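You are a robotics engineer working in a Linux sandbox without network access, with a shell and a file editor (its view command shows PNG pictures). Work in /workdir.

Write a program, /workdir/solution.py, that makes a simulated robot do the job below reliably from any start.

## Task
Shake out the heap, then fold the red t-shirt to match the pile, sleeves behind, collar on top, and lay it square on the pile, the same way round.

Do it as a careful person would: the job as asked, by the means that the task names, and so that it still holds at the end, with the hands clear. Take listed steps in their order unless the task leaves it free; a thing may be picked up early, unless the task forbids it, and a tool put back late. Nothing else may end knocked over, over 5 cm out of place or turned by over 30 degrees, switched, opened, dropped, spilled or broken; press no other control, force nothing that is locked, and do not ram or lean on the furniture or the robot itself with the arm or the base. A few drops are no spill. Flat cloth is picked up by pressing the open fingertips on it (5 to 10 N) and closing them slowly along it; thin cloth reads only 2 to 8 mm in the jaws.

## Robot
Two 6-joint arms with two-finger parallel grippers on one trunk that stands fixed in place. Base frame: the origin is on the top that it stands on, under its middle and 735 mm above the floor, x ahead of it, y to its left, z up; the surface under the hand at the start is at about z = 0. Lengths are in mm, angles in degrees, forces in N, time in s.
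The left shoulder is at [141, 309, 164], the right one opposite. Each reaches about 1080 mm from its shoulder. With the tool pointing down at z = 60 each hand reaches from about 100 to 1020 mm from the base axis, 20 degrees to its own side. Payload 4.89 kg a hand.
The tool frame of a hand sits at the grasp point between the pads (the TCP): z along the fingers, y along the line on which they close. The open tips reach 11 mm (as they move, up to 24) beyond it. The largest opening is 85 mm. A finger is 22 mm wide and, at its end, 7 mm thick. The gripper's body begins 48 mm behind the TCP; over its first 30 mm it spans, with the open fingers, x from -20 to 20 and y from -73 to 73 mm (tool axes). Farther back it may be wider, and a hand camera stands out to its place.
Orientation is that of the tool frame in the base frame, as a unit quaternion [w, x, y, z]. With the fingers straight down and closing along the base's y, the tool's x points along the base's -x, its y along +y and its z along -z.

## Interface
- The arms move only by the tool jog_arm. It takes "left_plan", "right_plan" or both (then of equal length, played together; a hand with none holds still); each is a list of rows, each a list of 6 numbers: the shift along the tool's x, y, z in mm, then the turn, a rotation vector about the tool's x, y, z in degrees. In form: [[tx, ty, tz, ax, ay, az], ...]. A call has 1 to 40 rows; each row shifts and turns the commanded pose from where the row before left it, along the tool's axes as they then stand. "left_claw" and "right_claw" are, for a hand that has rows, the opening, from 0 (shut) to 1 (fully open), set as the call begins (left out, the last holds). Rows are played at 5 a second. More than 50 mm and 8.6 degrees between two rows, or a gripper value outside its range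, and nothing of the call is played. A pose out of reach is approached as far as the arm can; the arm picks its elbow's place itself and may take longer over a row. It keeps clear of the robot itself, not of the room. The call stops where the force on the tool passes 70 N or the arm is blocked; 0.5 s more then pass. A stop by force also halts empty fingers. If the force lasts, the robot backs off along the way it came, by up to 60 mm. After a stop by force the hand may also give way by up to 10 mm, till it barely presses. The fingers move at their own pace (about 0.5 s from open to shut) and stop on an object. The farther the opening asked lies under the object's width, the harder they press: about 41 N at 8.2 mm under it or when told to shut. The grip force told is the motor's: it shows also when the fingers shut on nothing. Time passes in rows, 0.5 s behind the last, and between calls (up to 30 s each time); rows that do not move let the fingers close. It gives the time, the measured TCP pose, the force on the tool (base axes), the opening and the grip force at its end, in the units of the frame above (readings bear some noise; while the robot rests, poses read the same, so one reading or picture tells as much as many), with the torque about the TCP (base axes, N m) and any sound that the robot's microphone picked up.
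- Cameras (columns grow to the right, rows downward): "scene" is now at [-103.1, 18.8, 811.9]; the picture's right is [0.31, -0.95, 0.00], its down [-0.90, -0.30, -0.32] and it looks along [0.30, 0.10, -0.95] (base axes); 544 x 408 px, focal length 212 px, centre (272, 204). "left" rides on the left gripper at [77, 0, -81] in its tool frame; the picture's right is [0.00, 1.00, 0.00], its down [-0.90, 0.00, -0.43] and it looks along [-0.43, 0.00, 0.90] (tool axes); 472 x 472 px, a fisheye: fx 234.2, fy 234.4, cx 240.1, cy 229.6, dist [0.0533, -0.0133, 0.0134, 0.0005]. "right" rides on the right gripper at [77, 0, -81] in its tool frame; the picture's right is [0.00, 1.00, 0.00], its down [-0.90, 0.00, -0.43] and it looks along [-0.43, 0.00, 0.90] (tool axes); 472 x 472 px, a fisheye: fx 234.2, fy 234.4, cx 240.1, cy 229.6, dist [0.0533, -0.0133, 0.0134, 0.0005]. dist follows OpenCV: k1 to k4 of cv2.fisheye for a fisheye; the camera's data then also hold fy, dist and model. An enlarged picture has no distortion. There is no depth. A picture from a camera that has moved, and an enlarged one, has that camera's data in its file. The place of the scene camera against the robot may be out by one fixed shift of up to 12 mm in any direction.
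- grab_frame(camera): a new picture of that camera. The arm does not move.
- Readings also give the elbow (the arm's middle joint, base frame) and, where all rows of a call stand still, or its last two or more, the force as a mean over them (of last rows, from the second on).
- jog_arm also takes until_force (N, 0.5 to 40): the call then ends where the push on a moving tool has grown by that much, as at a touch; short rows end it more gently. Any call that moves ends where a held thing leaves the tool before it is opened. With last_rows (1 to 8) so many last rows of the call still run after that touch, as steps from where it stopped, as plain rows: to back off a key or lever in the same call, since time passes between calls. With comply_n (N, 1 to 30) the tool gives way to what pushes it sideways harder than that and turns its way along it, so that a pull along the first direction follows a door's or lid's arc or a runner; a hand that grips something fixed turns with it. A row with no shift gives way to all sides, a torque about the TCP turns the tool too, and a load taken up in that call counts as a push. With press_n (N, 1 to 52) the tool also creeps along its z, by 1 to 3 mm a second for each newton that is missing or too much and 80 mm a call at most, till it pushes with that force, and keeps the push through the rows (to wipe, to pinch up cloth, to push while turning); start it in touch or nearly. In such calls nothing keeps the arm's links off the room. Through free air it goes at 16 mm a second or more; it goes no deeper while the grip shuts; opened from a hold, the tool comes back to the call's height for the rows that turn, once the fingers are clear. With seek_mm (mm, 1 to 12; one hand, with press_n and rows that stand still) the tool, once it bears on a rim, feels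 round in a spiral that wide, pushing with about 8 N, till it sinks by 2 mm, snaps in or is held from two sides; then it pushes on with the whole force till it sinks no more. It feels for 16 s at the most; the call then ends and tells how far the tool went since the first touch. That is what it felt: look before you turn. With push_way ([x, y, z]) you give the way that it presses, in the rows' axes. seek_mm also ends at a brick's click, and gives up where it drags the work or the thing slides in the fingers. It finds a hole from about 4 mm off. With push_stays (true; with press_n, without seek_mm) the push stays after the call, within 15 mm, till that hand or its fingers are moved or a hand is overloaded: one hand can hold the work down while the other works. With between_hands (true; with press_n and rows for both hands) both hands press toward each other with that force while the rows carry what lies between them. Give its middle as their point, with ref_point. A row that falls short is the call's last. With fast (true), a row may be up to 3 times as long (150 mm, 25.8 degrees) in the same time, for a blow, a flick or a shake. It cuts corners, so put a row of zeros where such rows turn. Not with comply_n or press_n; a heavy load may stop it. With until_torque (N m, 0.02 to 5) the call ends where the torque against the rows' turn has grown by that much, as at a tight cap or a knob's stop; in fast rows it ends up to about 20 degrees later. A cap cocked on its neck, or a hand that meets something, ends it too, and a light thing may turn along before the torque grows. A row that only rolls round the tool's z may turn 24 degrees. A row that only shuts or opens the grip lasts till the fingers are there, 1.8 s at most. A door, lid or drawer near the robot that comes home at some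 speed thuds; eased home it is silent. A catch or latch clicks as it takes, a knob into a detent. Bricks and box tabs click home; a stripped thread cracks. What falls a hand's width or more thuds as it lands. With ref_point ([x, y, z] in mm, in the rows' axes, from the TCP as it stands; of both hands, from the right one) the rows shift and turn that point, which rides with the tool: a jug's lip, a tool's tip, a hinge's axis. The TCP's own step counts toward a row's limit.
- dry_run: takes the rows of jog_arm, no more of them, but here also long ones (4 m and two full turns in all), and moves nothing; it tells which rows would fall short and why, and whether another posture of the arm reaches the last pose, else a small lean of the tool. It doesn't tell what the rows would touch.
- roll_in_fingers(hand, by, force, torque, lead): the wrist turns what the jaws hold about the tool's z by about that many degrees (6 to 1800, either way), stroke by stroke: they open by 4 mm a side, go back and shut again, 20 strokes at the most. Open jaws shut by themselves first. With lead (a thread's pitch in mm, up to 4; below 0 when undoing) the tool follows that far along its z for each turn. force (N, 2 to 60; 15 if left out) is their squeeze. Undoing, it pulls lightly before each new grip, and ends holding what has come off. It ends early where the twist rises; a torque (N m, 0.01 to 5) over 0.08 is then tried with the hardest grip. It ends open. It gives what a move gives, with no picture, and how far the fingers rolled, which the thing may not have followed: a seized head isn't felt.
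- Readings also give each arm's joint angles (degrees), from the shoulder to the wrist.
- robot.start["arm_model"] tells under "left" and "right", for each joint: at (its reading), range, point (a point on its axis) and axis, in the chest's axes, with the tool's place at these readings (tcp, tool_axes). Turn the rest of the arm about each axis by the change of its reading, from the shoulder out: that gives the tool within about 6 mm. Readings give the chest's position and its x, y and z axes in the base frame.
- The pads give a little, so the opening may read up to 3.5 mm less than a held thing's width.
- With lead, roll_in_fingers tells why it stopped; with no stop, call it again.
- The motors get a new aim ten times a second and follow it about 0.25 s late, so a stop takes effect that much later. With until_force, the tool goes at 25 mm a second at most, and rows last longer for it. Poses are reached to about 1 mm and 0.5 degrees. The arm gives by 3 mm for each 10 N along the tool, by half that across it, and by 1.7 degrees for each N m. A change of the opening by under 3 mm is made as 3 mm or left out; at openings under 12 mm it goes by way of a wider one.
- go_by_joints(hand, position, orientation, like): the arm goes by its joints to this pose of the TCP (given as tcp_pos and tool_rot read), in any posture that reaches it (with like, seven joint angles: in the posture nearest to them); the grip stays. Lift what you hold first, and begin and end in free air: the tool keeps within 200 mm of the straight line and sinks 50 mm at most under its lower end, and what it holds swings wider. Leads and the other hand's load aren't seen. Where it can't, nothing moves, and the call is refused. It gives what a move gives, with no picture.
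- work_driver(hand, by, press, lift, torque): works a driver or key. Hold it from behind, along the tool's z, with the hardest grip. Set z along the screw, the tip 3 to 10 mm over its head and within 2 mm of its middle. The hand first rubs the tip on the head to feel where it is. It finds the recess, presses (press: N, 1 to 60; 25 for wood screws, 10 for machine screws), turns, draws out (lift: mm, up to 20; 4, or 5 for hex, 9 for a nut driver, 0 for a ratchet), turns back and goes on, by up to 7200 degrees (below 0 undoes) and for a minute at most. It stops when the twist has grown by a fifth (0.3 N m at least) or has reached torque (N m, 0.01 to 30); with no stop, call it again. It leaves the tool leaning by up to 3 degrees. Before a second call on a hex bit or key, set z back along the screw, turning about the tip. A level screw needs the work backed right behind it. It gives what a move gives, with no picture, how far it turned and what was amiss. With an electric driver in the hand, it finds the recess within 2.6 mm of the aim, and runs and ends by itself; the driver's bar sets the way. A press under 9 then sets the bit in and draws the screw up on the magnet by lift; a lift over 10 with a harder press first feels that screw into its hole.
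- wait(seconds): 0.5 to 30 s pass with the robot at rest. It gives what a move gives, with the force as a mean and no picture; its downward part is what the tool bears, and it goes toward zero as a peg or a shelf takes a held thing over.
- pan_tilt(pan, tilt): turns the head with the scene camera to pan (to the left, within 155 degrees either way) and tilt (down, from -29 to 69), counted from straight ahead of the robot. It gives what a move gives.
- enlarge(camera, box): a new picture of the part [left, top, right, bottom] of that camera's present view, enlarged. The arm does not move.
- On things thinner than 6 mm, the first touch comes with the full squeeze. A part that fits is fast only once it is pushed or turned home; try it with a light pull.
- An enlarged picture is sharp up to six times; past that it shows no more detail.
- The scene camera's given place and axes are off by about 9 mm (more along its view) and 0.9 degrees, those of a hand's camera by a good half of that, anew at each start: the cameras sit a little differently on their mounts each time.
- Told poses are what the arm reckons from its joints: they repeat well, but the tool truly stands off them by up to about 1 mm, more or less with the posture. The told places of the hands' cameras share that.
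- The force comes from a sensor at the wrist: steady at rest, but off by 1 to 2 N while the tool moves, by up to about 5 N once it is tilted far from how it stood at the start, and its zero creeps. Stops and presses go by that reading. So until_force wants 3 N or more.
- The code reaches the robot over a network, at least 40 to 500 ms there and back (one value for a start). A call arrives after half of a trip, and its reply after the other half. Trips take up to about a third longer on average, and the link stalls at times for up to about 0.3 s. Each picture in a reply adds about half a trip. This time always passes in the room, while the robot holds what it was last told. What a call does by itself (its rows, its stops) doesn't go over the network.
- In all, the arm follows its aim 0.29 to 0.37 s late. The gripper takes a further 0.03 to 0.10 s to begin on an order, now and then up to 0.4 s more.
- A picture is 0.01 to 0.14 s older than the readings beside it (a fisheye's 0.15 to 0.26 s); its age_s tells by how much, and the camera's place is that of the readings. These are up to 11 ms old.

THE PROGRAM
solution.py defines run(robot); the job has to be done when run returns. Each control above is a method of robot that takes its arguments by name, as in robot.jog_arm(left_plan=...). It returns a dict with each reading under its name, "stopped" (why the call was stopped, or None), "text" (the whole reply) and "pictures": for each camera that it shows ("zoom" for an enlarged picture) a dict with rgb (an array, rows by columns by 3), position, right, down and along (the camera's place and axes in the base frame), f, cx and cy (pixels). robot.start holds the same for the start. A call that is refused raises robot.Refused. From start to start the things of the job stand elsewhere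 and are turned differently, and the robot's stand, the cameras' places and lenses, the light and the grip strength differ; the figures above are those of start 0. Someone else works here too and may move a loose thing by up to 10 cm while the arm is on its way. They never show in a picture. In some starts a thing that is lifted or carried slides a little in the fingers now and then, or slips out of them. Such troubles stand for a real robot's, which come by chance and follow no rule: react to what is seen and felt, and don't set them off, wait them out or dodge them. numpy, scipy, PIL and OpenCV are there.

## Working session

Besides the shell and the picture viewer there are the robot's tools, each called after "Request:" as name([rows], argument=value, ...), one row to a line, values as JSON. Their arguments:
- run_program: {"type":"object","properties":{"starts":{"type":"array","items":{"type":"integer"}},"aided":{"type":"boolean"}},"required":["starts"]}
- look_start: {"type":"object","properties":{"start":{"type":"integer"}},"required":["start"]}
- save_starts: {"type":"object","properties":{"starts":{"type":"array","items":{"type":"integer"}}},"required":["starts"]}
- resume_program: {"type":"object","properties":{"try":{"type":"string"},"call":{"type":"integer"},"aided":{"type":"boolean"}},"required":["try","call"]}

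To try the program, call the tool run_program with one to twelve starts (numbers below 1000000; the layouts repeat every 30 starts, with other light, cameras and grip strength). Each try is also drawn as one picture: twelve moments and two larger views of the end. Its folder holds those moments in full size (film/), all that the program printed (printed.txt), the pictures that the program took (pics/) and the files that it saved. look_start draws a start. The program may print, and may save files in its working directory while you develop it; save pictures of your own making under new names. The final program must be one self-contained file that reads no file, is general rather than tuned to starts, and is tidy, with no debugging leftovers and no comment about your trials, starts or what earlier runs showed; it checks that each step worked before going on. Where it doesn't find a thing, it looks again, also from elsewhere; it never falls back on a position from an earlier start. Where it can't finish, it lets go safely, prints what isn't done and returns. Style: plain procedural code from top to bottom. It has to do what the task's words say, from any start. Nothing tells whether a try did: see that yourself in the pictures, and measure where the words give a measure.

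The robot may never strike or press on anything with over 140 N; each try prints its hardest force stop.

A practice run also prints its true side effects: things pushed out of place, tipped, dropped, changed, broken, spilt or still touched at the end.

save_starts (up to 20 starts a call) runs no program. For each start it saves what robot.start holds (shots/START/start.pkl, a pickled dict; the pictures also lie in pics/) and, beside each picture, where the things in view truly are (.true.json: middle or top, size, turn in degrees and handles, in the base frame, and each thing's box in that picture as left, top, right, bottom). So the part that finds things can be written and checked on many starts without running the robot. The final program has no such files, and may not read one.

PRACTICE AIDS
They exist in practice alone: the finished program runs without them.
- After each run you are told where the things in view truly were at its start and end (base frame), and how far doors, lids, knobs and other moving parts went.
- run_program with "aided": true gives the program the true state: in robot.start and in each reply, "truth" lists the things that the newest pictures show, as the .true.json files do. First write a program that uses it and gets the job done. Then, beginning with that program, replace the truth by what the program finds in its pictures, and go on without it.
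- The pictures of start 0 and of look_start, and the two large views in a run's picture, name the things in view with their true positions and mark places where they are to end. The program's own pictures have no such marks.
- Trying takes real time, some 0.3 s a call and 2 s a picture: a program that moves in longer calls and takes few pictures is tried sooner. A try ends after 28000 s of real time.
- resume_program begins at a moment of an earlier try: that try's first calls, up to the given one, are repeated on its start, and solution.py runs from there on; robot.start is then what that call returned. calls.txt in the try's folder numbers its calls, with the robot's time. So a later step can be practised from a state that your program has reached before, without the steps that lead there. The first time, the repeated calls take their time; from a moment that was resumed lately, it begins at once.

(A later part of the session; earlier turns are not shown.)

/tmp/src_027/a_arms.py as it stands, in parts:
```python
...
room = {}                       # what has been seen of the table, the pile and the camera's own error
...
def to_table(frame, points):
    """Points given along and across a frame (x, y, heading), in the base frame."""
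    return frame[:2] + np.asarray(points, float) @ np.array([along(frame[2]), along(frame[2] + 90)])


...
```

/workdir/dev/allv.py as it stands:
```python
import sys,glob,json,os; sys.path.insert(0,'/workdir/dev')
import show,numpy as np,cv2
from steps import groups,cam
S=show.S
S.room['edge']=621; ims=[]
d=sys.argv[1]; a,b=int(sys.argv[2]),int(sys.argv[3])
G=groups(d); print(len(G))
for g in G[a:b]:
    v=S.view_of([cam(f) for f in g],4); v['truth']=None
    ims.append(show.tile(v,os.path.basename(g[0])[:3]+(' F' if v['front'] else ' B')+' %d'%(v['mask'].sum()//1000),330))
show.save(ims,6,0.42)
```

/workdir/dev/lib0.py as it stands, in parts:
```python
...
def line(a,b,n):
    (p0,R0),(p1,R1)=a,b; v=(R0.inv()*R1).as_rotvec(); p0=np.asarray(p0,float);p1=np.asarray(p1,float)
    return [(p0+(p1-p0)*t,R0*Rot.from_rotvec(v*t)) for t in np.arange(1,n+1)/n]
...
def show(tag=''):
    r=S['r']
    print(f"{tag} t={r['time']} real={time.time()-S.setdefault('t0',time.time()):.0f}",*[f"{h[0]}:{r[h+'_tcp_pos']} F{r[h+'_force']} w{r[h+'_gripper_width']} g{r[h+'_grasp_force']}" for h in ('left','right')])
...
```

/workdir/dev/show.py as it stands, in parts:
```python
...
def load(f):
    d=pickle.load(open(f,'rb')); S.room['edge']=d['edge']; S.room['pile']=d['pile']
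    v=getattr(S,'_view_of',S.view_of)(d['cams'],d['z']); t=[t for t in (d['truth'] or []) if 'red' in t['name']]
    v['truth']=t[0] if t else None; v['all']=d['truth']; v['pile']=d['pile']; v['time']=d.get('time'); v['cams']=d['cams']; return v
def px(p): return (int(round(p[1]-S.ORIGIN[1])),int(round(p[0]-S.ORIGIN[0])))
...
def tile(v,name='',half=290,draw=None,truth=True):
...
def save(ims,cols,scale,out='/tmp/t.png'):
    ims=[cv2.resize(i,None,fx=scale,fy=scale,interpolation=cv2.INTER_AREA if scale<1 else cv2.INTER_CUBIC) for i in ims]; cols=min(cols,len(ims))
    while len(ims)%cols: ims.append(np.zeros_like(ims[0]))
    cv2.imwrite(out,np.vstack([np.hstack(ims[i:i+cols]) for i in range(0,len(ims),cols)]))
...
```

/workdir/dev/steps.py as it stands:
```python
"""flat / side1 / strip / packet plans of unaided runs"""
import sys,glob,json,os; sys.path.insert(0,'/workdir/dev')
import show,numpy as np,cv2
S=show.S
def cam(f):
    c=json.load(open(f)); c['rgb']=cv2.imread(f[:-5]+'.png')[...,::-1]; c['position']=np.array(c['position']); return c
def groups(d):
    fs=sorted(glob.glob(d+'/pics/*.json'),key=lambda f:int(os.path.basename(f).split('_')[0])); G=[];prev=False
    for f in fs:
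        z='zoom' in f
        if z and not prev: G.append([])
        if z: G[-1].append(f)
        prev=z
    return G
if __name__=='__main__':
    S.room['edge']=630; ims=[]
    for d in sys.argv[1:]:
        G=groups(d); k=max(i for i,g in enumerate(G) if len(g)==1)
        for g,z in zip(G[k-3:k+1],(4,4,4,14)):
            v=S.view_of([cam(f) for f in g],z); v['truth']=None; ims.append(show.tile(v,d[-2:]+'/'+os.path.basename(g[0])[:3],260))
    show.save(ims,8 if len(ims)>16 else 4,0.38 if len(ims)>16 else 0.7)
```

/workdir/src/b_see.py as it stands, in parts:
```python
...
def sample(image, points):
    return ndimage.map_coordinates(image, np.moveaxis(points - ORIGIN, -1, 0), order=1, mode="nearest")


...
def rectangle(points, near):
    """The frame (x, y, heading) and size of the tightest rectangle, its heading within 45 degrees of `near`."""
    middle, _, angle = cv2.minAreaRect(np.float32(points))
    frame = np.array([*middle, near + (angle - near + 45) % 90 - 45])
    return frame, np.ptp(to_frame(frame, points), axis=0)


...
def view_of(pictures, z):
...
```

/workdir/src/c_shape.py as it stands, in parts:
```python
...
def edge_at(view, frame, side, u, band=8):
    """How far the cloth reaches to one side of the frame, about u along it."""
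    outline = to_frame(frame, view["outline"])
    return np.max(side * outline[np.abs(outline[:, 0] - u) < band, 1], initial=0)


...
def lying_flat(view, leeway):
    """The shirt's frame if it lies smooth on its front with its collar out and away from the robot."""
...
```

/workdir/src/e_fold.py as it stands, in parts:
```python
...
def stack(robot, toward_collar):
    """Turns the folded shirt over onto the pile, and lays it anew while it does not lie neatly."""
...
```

```bash
cd /workdir; cat > dev/strips.py <<'E'
"""every flat->side1->strip->packet->top chain in unaided runs"""
import sys,glob,os,pickle; sys.path.insert(0,'/workdir/dev')
import show,steps,numpy as np
S=show.S; S.room['edge']=625
out=[]
for d in sys.argv[1:]:
    G=steps.groups(d)
    for i,g in enumerate(G):
        if len(g)==4 and i+2<len(G) and len(G[i+1])==1 and len(G[i+2])==1:
            V=[S.view_of([steps.cam(f) for f in x],4) for x in G[i:i+3]]
            fr=None
            for lee in (0,0.34,0.67,1,2):
                fr=S.lying_flat(V[0],lee)
                if fr is not None: break
            if fr is None: continue
            n=d[-2:]+'/'+os.path.basename(g[0])[:3]
            E=lambda v,s,us=(280,320,360): np.mean([S.edge_at(v,fr,s,u) for u in us])
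            print(n,'lee',lee,'flat e320 %3.0f %3.0f  e200 %3.0f %3.0f'%(E(V[0],1,(320,)),E(V[0],-1,(320,)),E(V[0],1,(180,)),E(V[0],-1,(180,))),
                  '| side1 L %3.0f R320 %3.0f'%(E(V[1],1),E(V[1],-1,(320,))),'| strip L %3.0f R %3.0f w %3.0f'%(E(V[2],1),E(V[2],-1),E(V[2],1)+E(V[2],-1)),
                  'mid %3.0f hem %3.0f top %3.0f'%tuple(E(V[2],1,us)+E(V[2],-1,us) for us in ((200,),(40,),(380,))))
            out.append((n,fr,[dict(plan=np.uint8(np.clip(v['plan'],0,255)),mask=v['mask'],outline=v['outline'],truth=None) for v in V]))
pickle.dump(out,open('/tmp/strips.pkl','wb'))
E
python3 dev/strips.py runs/027_start* runs/031_start*
```

```text
66/127 lee 0 flat e320 196 215  e200 162 162 | side1 L  94 R320 209 | strip L  88 R  93 w 181 mid 174 hem 153 top 186
67/126 lee 0 flat e320 178 195  e200 156 157 | side1 L  95 R320 194 | strip L  89 R  86 w 175 mid 175 hem 164 top 175
68/111 lee 0 flat e320 256 247  e200 161 159 | side1 L 100 R320 243 | strip L  93 R  73 w 166 mid 172 hem 169 top 163
69/163 lee 0 flat e320 195 251  e200 161 162 | side1 L 101 R320 249 | strip L  92 R  88 w 180 mid 177 hem 169 top 182
70/108 lee 0 flat e320 213 217  e200 158 158 | side1 L  90 R320 218 | strip L  88 R  96 w 184 mid 177 hem 169 top 187
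71/147 lee 0 flat e320 234 195  e200 157 158 | side1 L  91 R320 191 | strip L  83 R  88 w 171 mid 175 hem 173 top 167
72/268 lee 0 flat e320 210 226  e200 159 162 | side1 L  90 R320 224 | strip L  89 R  92 w 181 mid 179 hem 168 top 184
73/084 lee 0 flat e320 193 180  e200 163 152 | side1 L 100 R320 177 | strip L  95 R  82 w 176 mid 171 hem 161 top 179
74/130 lee 0.34 flat e320 173 246  e200 150 158 | side1 L  90 R320 235 | strip L  83 R  94 w 176 mid 178 hem 172 top 174
75/109 lee 0 flat e320 251 235  e200 160 159 | side1 L  95 R320 228 | strip L  93 R  88 w 181 mid 183 hem 170 top 179
76/126 lee 0 flat e320 199 212  e200 157 164 | side1 L  94 R320 208 | strip L  84 R  92 w 176 mid 172 hem 158 top 176
77/153 lee 0 flat e320 241 225  e200 154 162 | side1 L  95 R320 224 | strip L  93 R  89 w 182 mid 180 hem 167 top 186
78/125 lee 0 flat e320 196 242  e200 158 161 | side1 L  98 R320 239 | strip L  90 R  87 w 177 mid 170 hem 163 top 181
79/352 lee 0 flat e320 222 224  e200 152 160 | side1 L  99 R320 218 | strip L  95 R  72 w 167 mid 171 hem 153 top 166
79/653 lee 0.34 flat e320 248 211  e200 164 156 | side1 L  95 R320 206 | strip L  88 R  91 w 178 mid 176 hem 168 top 183
80/106 lee 0 flat e320 208 194  e200 162 152 | side1 L  96 R320 193 | strip L  93 R  88 w 181 mid 176 hem 163 top 187
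81/124 lee 0.34 flat e320 208 227  e200 155 160 | side1 L 100 R320 220 | strip L  94 R  93 w 187 mid 177 hem 169 top 186
81/279 lee 0 flat e320 201 234  e200 156 161 | side1 L  98 R320 233 | strip L  95 R  88 w 183 mid 177 hem 161 top 188
81/536 lee 0.34 flat e320 246 214  e200 158 156 | side1 L  94 R320 209 | strip L  87 R  86 w 172 mid 175 hem 164 top 171
82/126 lee 0 flat e320 240 201  e200 155 159 | side1 L  91 R320 199 | strip L  83 R  95 w 177 mid 175 hem 164 top 179
83/111 lee 0 flat e320 253 196  e200 164 159 | side1 L  95 R320 197 | strip L  90 R  84 w 174 mid 176 hem 171 top 171
84/362 lee 0 flat e320 201 250  e200 163 163 | side1 L  95 R320 248 | strip L  90 R  77 w 167 mid 172 hem 162 top 165
84/462 lee 0 flat e320 208 222  e200 158 157 | side1 L  93 R320 224 | strip L  91 R  86 w 177 mid 171 hem 157 top 184
85/115 lee 0 flat e320 214 216  e200 160 158 | side1 L  95 R320 217 | strip L  93 R  92 w 185 mid 182 hem 169 top 184
85/252 lee 0 flat e320 193 200  e200 163 160 | side1 L  98 R320 199 | strip L  94 R  86 w 180 mid 175 hem 163 top 178
86/113 lee 0 flat e320 192 208  e200 161 161 | side1 L  98 R320 203 | strip L  96 R  87 w 183 mid 178 hem 164 top 186
86/303 lee 0.34 flat e320 154 191  e200 149 159 | side1 L 106 R320 187 | strip L 102 R 101 w 203 mid 180 hem 160 top 190
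86/437 lee 0 flat e320 216 215  e200 155 161 | side1 L  95 R320 208 | strip L  94 R  97 w 192 mid 188 hem 166 top 191
86/631 lee 0 flat e320 198 240  e200 157 158 | side1 L 103 R320 236 | strip L  96 R  87 w 184 mid 180 hem 163 top 184
87/107 lee 0 flat e320 245 218  e200 161 159 | side1 L  95 R320 218 | strip L  93 R  94 w 187 mid 178 hem 164 top 196
88/129 lee 0 flat e320 198 202  e200 158 159 | side1 L  93 R320 200 | strip L  87 R  93 w 180 mid 170 hem 152 top 184
89/135 lee 0 flat e320 178 193  e200 160 160 | side1 L 102 R320 191 | strip L  97 R  97 w 193 mid 186 hem 161 top 191
89/416 lee 0 flat e320 228 211  e200 157 154 | side1 L  99 R320 211 | strip L  97 R  86 w 182 mid 179 hem 166 top 180
```

```bash
cd /workdir; cat > /tmp/sv.py <<'E'
import sys,pickle; sys.path.insert(0,'/workdir/dev')
import show,numpy as np,cv2
S=show.S
D=pickle.load(open('/tmp/strips.pkl','rb')); want=sys.argv[1:]; ims=[]
for n,fr,V in D:
    if n in want:
        def draw(im):
            for v in (0,94.5,-94.5): cv2.line(im,*[show.px(p) for p in S.to_table(fr,[(0,v),(430,v)])],(255,255,0),1)
            cv2.line(im,*[show.px(p) for p in S.to_table(fr,[(320,-260),(320,260)])],(0,255,0),1)
        for v in V[1:]: ims.append(show.tile(v,n,240,draw))
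show.save(ims,4,0.85)
E
python3 /tmp/sv.py 68/111 79/352 84/362 69/163 78/125 86/303 89/135 87/107
```

```text
(no output)
```

View /tmp/t.png

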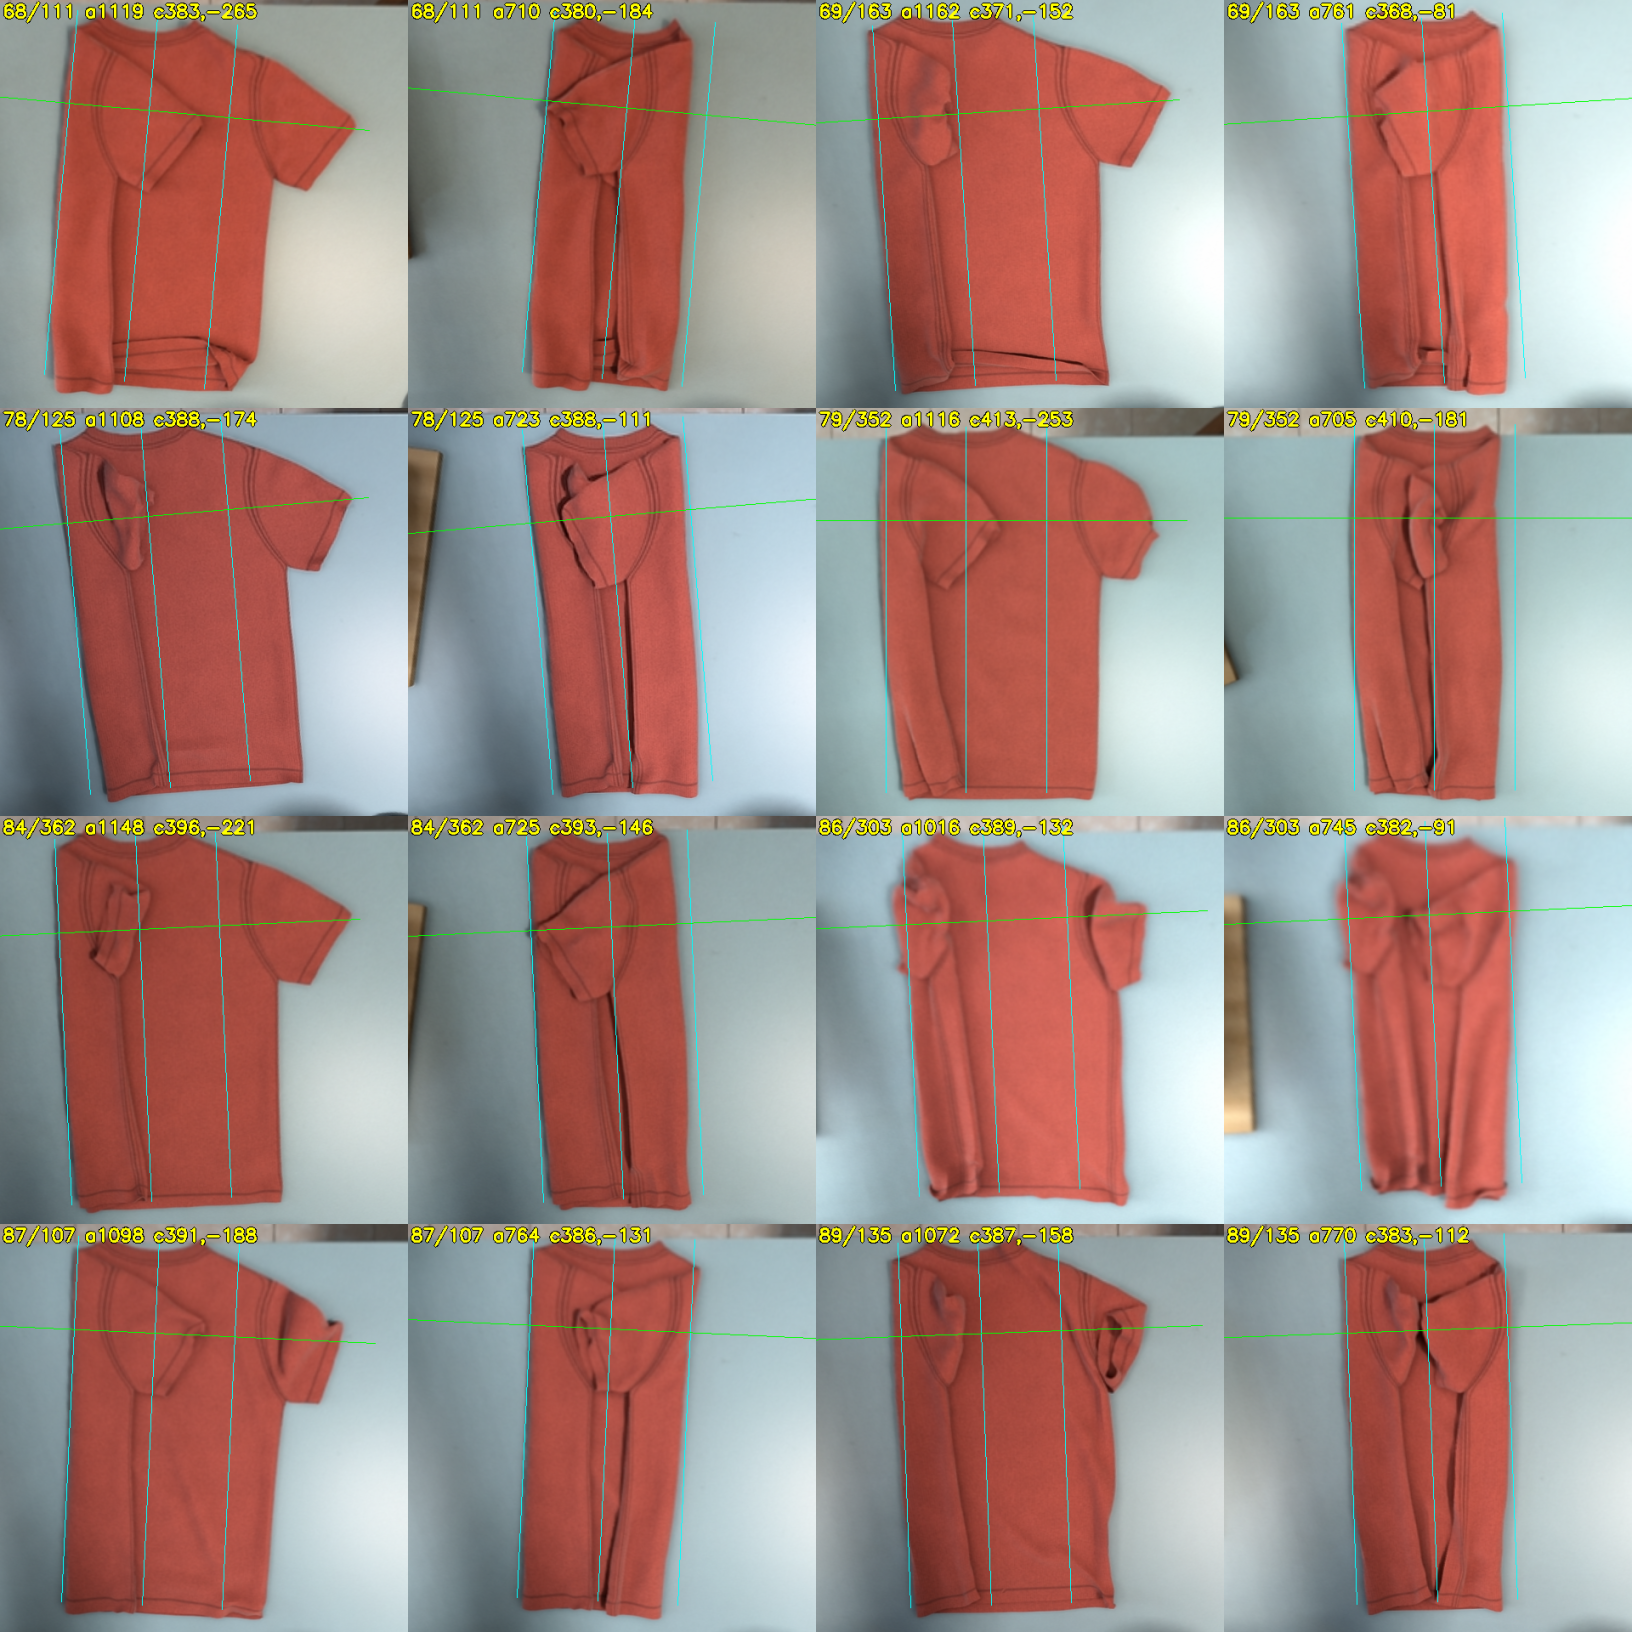

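```bash
cd /workdir; cat > /tmp/lays.py <<'E'
import sys,glob,os
want=sys.argv[1:]; sys.argv=['x']; sys.path.insert(0,'/workdir/dev')
import show,steps,numpy as np,cv2
S=show.S; S.room['edge']=630; ims=[]
for w in want:
    k,n=w.split('/'); d=sorted(glob.glob(f'/workdir/runs/*_start{k}'))[-1]
    G=steps.groups(d); i=[j for j,g in enumerate(G) if int(os.path.basename(g[0]).split('_')[0])==int(n)][0]
    for g,z in ((G[i-1],14),(G[i],66)):
        v=S.view_of([steps.cam(f) for f in g],z); v['truth']=None; ims.append(show.tile(v,w,160))
show.save(ims,4,1.25)
E
python3 /tmp/lays.py 79/701 81/176 81/327 81/583 67/179 72/318 68/176 86/165
```

```text
(no output)
```

View /tmp/t.png

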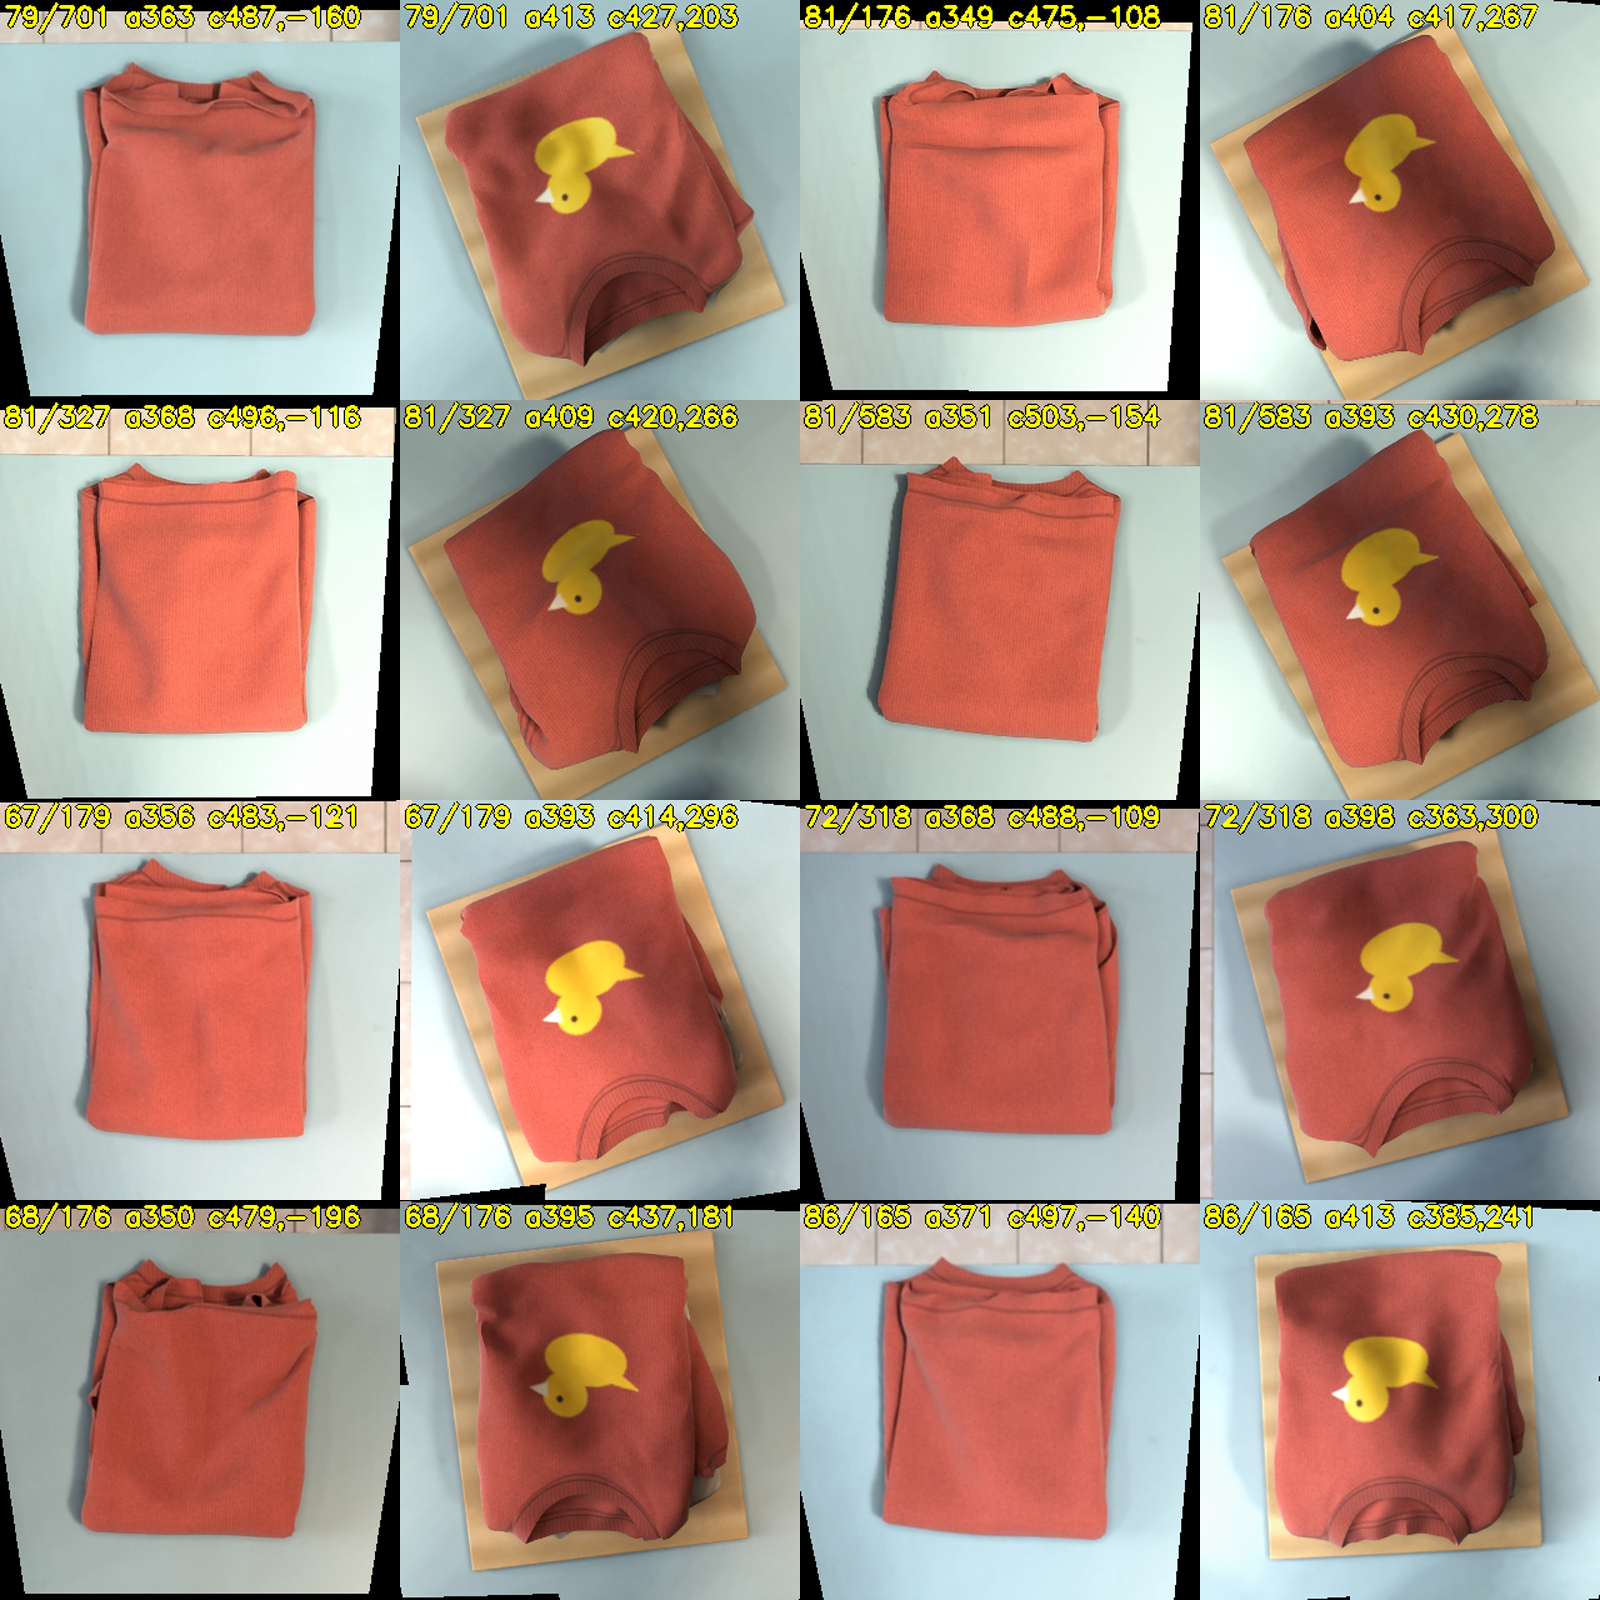

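```bash
cd /workdir; ls runs/031_start79; ls runs/031_start79/pics | grep json | sed -n 1,400p | awk -F_ '$1>=140 && $1<=200' | tr '\n' ' '; sed -n 120,165p runs/031_start79/calls.txt | tr '\n' ';'; cat /tmp/fk2.py | head -80
```

```text
calls.txt
film
film.png
pics
printed.txt
solution.py
145_right.json 146_zoom.json 147_zoom.json 148_zoom.json 149_zoom.json 167_right.json 168_zoom.json 169_zoom.json 170_zoom.json 171_zoom.json 183_right.json 185_right.json 186_zoom.json 187_zoom.json 188_zoom.json 189_zoom.json 120 216.0 s enlarge;121 216.1 s enlarge;122 216.2 s enlarge;123 217.2 s dry_run;124 221.9 s jog_arm;125 223.9 s jog_arm;126 229.9 s jog_arm;127 234.6 s jog_arm;128 237.4 s jog_arm;129 238.9 s jog_arm;130 239.7 s jog_arm;131 240.5 s jog_arm;132 242.2 s jog_arm;133 244.6 s jog_arm;134 248.6 s jog_arm;135 250.9 s jog_arm;136 253.9 s jog_arm;137 253.9 s grab_frame;138 254.2 s enlarge;139 254.3 s enlarge;140 254.4 s enlarge;141 254.5 s enlarge;142 255.4 s dry_run;143 260.2 s jog_arm;144 262.3 s jog_arm;145 263.7 s jog_arm;146 269.3 s jog_arm;147 273.3 s jog_arm;148 279.1 s jog_arm;149 280.9 s jog_arm;150 284.0 s jog_arm;151 284.0 s grab_frame;152 286.2 s jog_arm;153 286.2 s grab_frame;154 286.5 s enlarge;155 286.5 s enlarge;156 286.6 s enlarge;157 286.7 s enlarge;158 287.6 s dry_run;159 290.4 s jog_arm;160 292.4 s jog_arm;161 294.3 s jog_arm;162 298.7 s jog_arm;163 302.9 s jog_arm;164 308.8 s jog_arm;165 310.6 s jog_arm;import sys,os,glob
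sys.path.insert(0,'/workdir'); sys.path.insert(0,'/workdir/dev')
import numpy as np,cv2
import fake, solution as S, show
os.makedirs('/tmp/fk',exist_ok=True); os.chdir('/tmp/fk'); D='/workdir/runs/'
def tv(f,dx=0,dy=0):
    v=show.load(D+f+'.pkl'); M=np.float32([[1,0,dy],[0,1,dx]])
    return cv2.warpAffine(np.float32(v['plan']),M,(1300,780)),cv2.warpAffine(np.uint8(v['mask']),M,(1300,780))
sc=[tv(f'019_start19/view0{k}') for k in (4,5,6)]+[tv('019_start27/view08',0,-20)]
top=show.load(D+'019_start27/view10.pkl')
lf=S.lying_flat
S.lying_flat=lambda view,leeway:lf(view,2)
S.checked_size=lambda v,n,s:np.array(s)
for k in map(int,sys.argv[1:]):
    S.room.clear(); rb=fake.Robot(k,list(sc)); print('START',k,rb.pile)
    c=np.array([405,332])-S.ORIGIN; M=cv2.getRotationMatrix2D((float(c[1]),float(c[0])),float(rb.pile[2]),0.85); M[:,2]+=(rb.pile[1]-332,rb.pile[0]-405)
    rb.scenes.append((cv2.warpAffine(np.float32(top['plan']),M,(1300,780)),cv2.warpAffine(np.uint8(top['mask']),M,(1300,780))))
    S.room.clear(); S.run(rb)
```

```bash
cd /workdir; cat > dev/rounds.py <<'E'
import sys
t0=0;line=''
for l in open(sys.argv[1]+'/calls.txt'):
    n,t,_,c=l.split(); t=float(t)
    if c=='enlarge':
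        if line: print(line); line=''
    else:
        if not line: line=f'[{n} {t:.0f}s] '
        line+={'jog_arm':'%.1f '%(t-t0),'dry_run':'D ','grab_frame':'G '}.get(c,c)
    t0=t
print(line)
E
python3 dev/rounds.py runs/031_start79 | head -22; echo; python3 dev/rounds.py runs/031_start84 | head -24; python3 dev/allv.py runs/031_start84 0 24
```

```text
[1 2s] 2.0 G 3.3 G 2.0 G 5.5 G 5.5 G 2.7 G 2.8 G 
[19 26s] D 2.6 2.0 2.1 4.6 4.2 5.9 1.8 3.1 G 
[33 54s] D 4.0 2.1 2.2 4.0 2.7 1.7 1.0 0.8 1.6 2.4 3.7 2.1 3.6 G 
[52 87s] D 3.9 2.0 1.6 3.9 3.6 1.9 0.8 0.9 1.6 2.4 3.7 2.0 3.6 G 
[71 120s] D 3.5 2.0 1.4 4.8 4.2 6.0 2.0 3.1 G 
[85 149s] D 4.2 2.0 1.5 4.0 2.8 1.6 1.0 1.7 1.6 2.4 3.7 2.0 3.0 G 
[104 182s] D 4.4 2.0 4.6 3.7 2.8 1.5 0.9 0.8 1.6 2.4 4.1 1.8 3.2 G 
[123 217s] D 4.7 2.0 6.0 4.7 2.8 1.5 0.8 0.8 1.7 2.4 4.0 2.3 3.0 G 
[142 255s] D 4.8 2.1 1.4 5.6 4.0 5.8 1.8 3.1 G 2.2 G 
[158 288s] D 2.8 2.0 1.9 4.4 4.2 5.9 1.8 3.0 G 2.0 G 
[174 317s] D 5.2 2.0 1.6 1.5 4.7 3.2 1.5 0.8 1.7 0.8 1.0 1.6 2.4 4.1 2.6 3.0 G 
[196 357s] D 3.8 2.0 1.7 3.8 2.8 1.4 0.9 1.8 2.4 4.1 1.8 3.0 G 
[214 388s] D 4.7 2.0 1.6 2.0 5.1 4.3 5.8 2.2 3.1 G 
[229 420s] D 4.2 2.0 1.7 2.8 D 2.3 2.1 1.6 2.6 2.8 1.9 3.4 G 
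[247 449s] D 4.8 2.0 6.0 3.7 2.4 1.5 0.8 0.8 0.8 1.0 0.8 0.9 0.8 1.8 2.4 3.6 1.9 3.1 G 
[271 490s] D 5.5 2.0 1.6 6.0 4.7 0.9 0.8 0.8 0.9 1.6 3.6 4.2 2.1 3.0 G 
[291 528s] D 4.0 2.1 1.6 3.8 2.9 1.4 0.8 0.9 0.8 1.6 2.5 4.0 1.8 1.8 3.0 G 
[312 563s] D 3.2 2.0 2.1 3.0 2.3 3.2 G 
[321 579s] D 4.9 2.0 6.0 3.1 1.8 3.7 G 
[330 604s] 2.6 1.0 G 
[337 606s] D 4.1 2.0 6.0 4.1 2.7 1.6 0.8 0.9 1.6 2.4 3.7 1.8 3.0 G 
[356 642s] D 5.8 2.1 6.0 4.4 0.9 0.8 1.6 3.6 4.3 3.3 3.4 G 

[1 3s] 3.3 G 3.6 G 1.4 G 5.8 G 5.6 G 3.8 G 3.6 G 
[19 30s] D 2.8 2.2 2.4 4.8 4.3 6.0 2.2 3.2 G 2.1 G 
[35 63s] D 4.4 2.2 2.4 4.7 3.1 1.8 1.2 1.0 1.9 2.6 4.8 2.2 3.0 G 
[54 100s] D 4.0 2.2 6.2 4.2 3.1 1.8 1.0 1.0 1.0 1.8 2.6 3.8 2.0 3.2 G 
[74 140s] D 3.4 2.2 1.7 5.1 4.3 6.0 2.0 3.2 G 
[88 170s] D 4.6 2.2 1.8 4.8 3.0 2.0 1.0 1.0 1.8 2.6 3.9 2.0 3.3 G 
[107 206s] D 4.6 2.2 6.1 4.1 1.0 1.0 1.0 1.8 D 4.2 4.2 3.0 4.6 G 
[126 246s] D 3.4 2.2 6.2 4.8 1.1 1.0 1.0 1.8 4.0 4.2 2.8 4.3 G 
[144 285s] D 4.4 2.3 2.0 3.1 D 2.4 2.2 2.4 3.1 2.0 3.4 G 
[161 315s] D 4.3 2.2 2.4 4.4 1.0 1.0 1.9 3.8 4.2 2.9 4.1 G 
[178 349s] D 4.4 2.2 2.6 2.4 D 2.4 2.3 2.7 4.0 2.2 3.4 G 
[195 380s] D 6.0 2.2 1.7 4.6 1.0 1.0 1.0 1.0 1.0 1.0 1.0 1.0 1.0 1.1 1.2 1.0 1.0 1.0 1.0 1.8 3.8 4.4 3.7 3.2 G 
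[225 430s] D 4.4 2.2 6.2 4.6 1.0 1.0 1.9 D 4.1 4.2 2.0 3.5 G 
[243 467s] D 3.8 2.2 6.2 4.8 4.2 6.0 2.4 3.2 G 2.3 G 
[259 504s] D 4.4 2.2 6.3 4.4 2.9 1.8 1.0 1.0 1.1 1.0 1.0 1.8 2.6 3.8 2.0 3.2 G 
[281 547s] D 5.2 2.2 1.7 4.3 3.0 1.6 1.2 1.0 1.0 1.0 1.0 1.8 2.6 4.2 2.2 3.3 G 
[303 586s] D 3.4 2.2 6.2 5.3 1.0 1.0 1.8 3.8 4.2 2.4 2.0 3.6 G 
[321 625s] D 3.7 2.2 6.2 2.6 2.0 3.3 G 
[330 646s] D 4.8 2.2 6.2 3.4 2.0 2.7 G 
[339 669s] 2.2 1.4 G 
[346 673s] D 3.6 2.2 2.2 4.4 3.0 1.9 1.0 1.0 1.7 2.8 3.8 2.2 3.4 G 
[365 708s] D 5.1 2.2 1.6 5.1 1.0 1.7 3.9 4.2 3.9 4.3 G 
[381 742s] D 4.0 2.2 1.6 3.9 3.1 1.6 1.0 1.8 2.6 4.2 2.0 3.0 G 
[399 776s] D 4.4 2.2 6.2 4.4 1.0 1.0 1.8 3.8 4.4 4.2 3.2 G 
28
```

View /tmp/t.png

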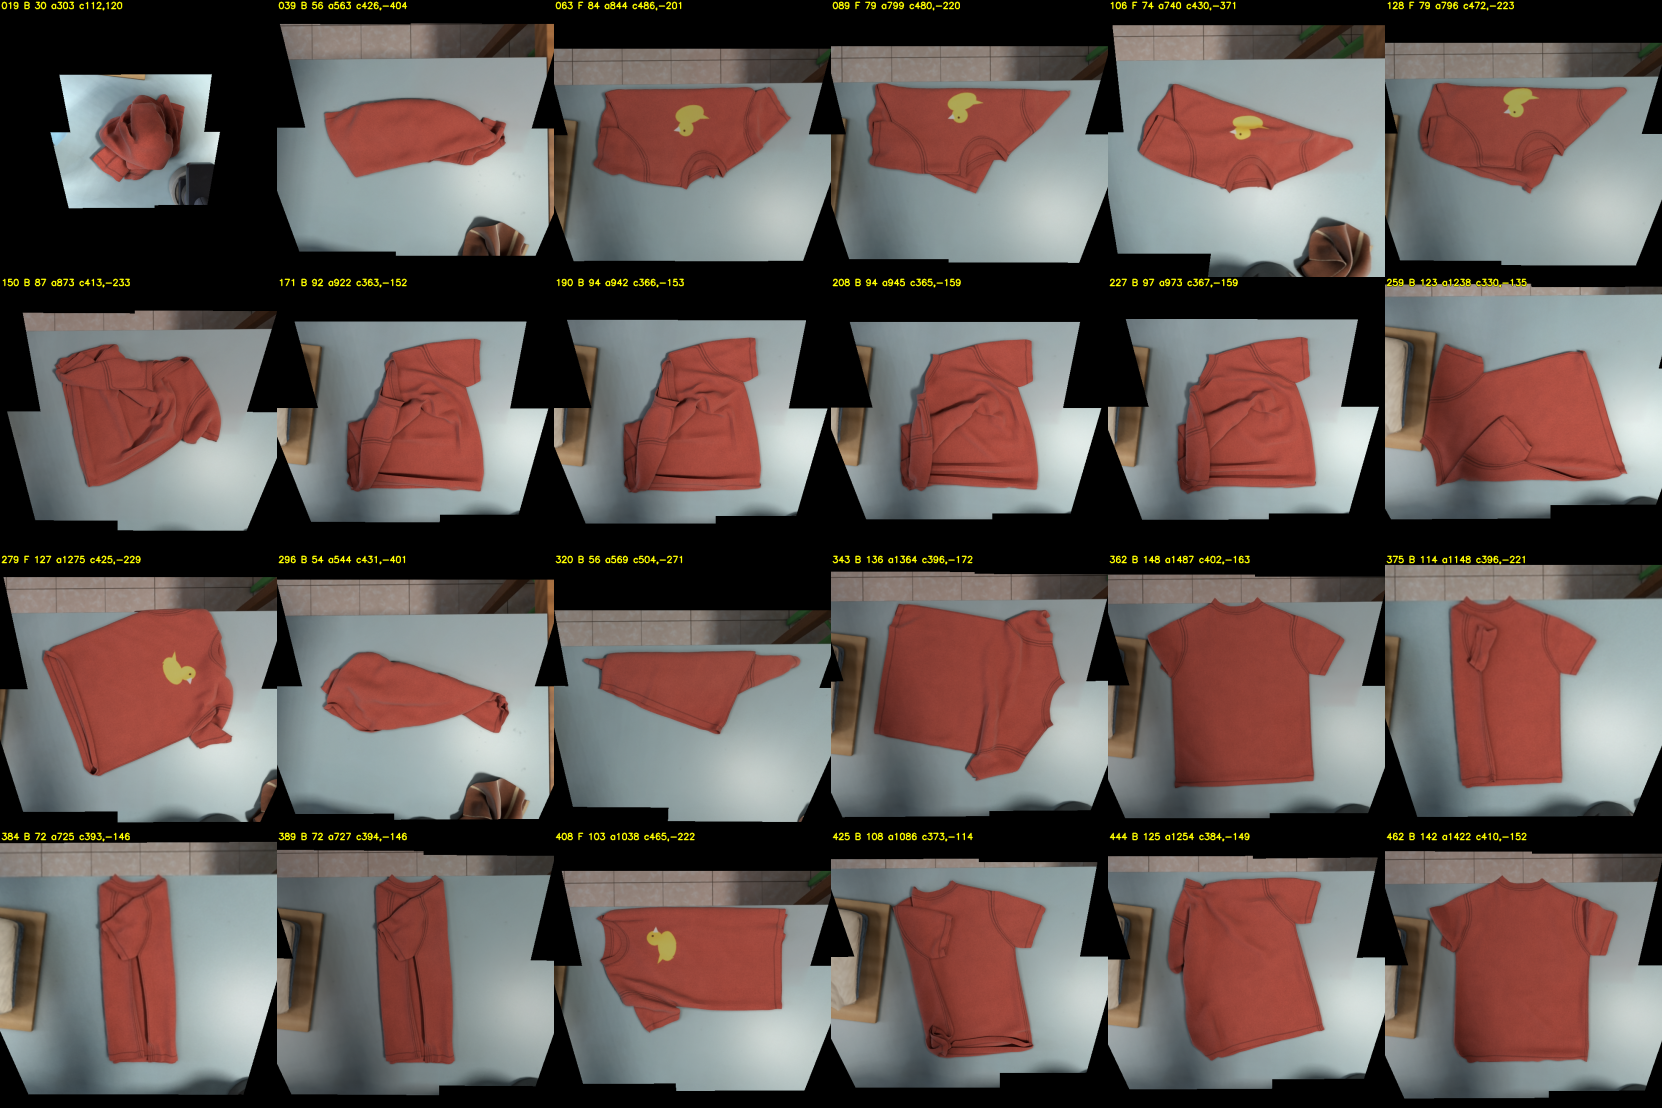

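```bash
cd /workdir; cat > /tmp/lays2.py <<'E'
import sys,glob,os
want=sys.argv[1:]; sys.argv=['x']; sys.path.insert(0,'/workdir/dev')
import show,steps,numpy as np,cv2
S=show.S; S.room['edge']=630; ims=[]
for w in want:
    k,n=w.split('/'); d=sorted(glob.glob(f'/workdir/runs/*_start{k}'))[-1]
    G=steps.groups(d); i=[j for j,g in enumerate(G) if int(os.path.basename(g[0]).split('_')[0])==int(n)][0]
    for g,z in ((G[i-1],14),(G[i],66)):
        v=S.view_of([steps.cam(f) for f in g],z); fr,_=S.rectangle(v['outline'],0)
        uv=np.stack(np.meshgrid(np.arange(130,-130,-1.),np.arange(120,-120,-1.),indexing='ij'),-1); P=S.to_table(fr,uv)
        im=np.dstack([S.sample(v['plan'][...,c],P) for c in (2,1,0)]); im=np.ascontiguousarray(np.uint8(np.clip(im*200/np.median(im[80:180,40:200,2]),0,255)))
        cv2.putText(im,w,(3,14),0,0.5,(0,0,0),3); cv2.putText(im,w,(3,14),0,0.5,(0,255,255),1); ims.append(im)
show.save(ims,8,0.88)
E
python3 /tmp/lays2.py 66/184 69/213 70/161 71/199 73/138 74/183 75/161 76/183 77/205 78/180 80/160 82/178 83/163 84/509 85/168 85/300 86/484 86/678 87/160 88/181 89/188 89/467 67/179 72/318
```

```text
Traceback (most recent call last):
  File "/tmp/lays2.py", line 7, in <module>
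    G=steps.groups(d); i=[j for j,g in enumerate(G) if int(os.path.basename(g[0]).split('_')[0])==int(n)][0]
                         ~~~~~~~~~~~~~~~~~~~~~~~~~~~~~~~~~~~~~~~~~~~~~~~~~~~~~~~~~~~~~~~~~~~~~~~~~~~~~~~~^^^
IndexError: list index out of range
```

View /tmp/t.png

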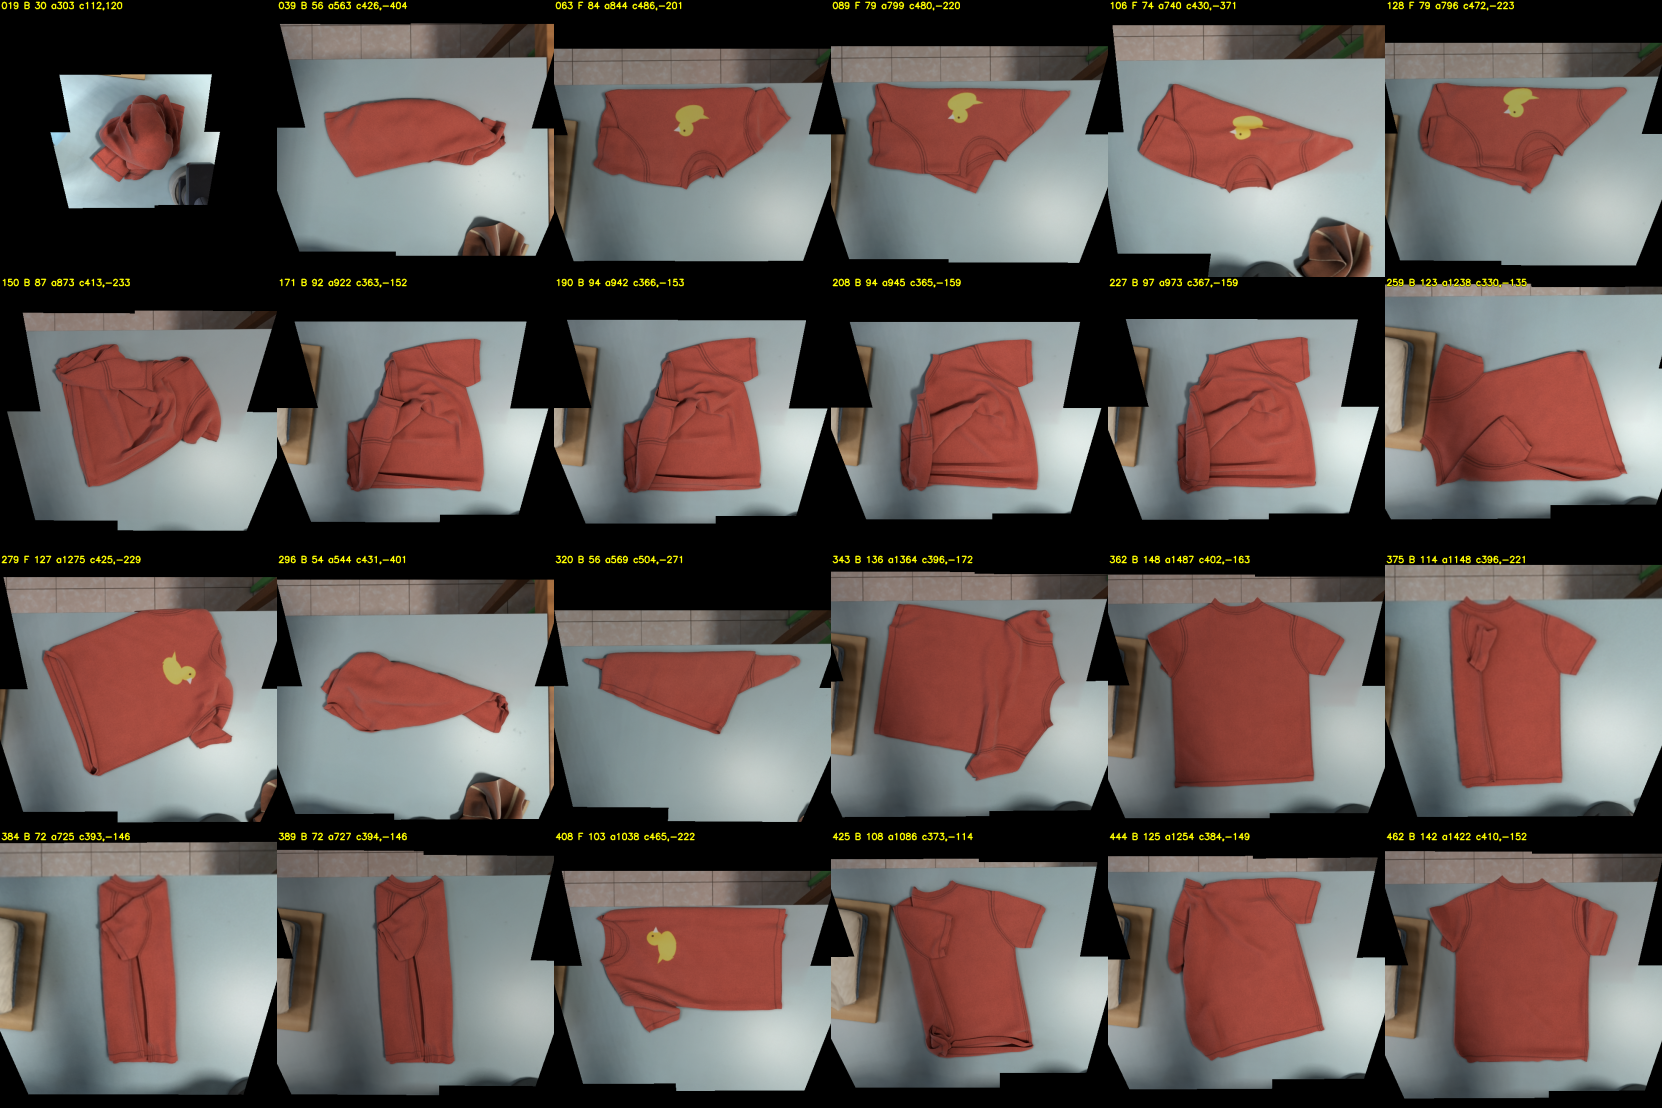

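```bash
cd /workdir; sed -i "s#d=sorted(glob.glob(f'/workdir/runs/\*_start{k}'))\[-1\]#d=f'/workdir/runs/{\"027\" if int(k)<78 else \"031\" if int(k)<90 else \"*\"}_start{k}'; d=sorted(glob.glob(d))[-1]#" /tmp/lays2.py; python3 /tmp/lays2.py 66/184 69/213 70/161 71/199 73/138 74/183 75/161 76/183 77/205 78/180 80/160 82/178 83/163 84/509 85/168 85/300 86/484 86/678 87/160 88/181 89/188 89/467 67/179 72/318
```

```text
(no output)
```

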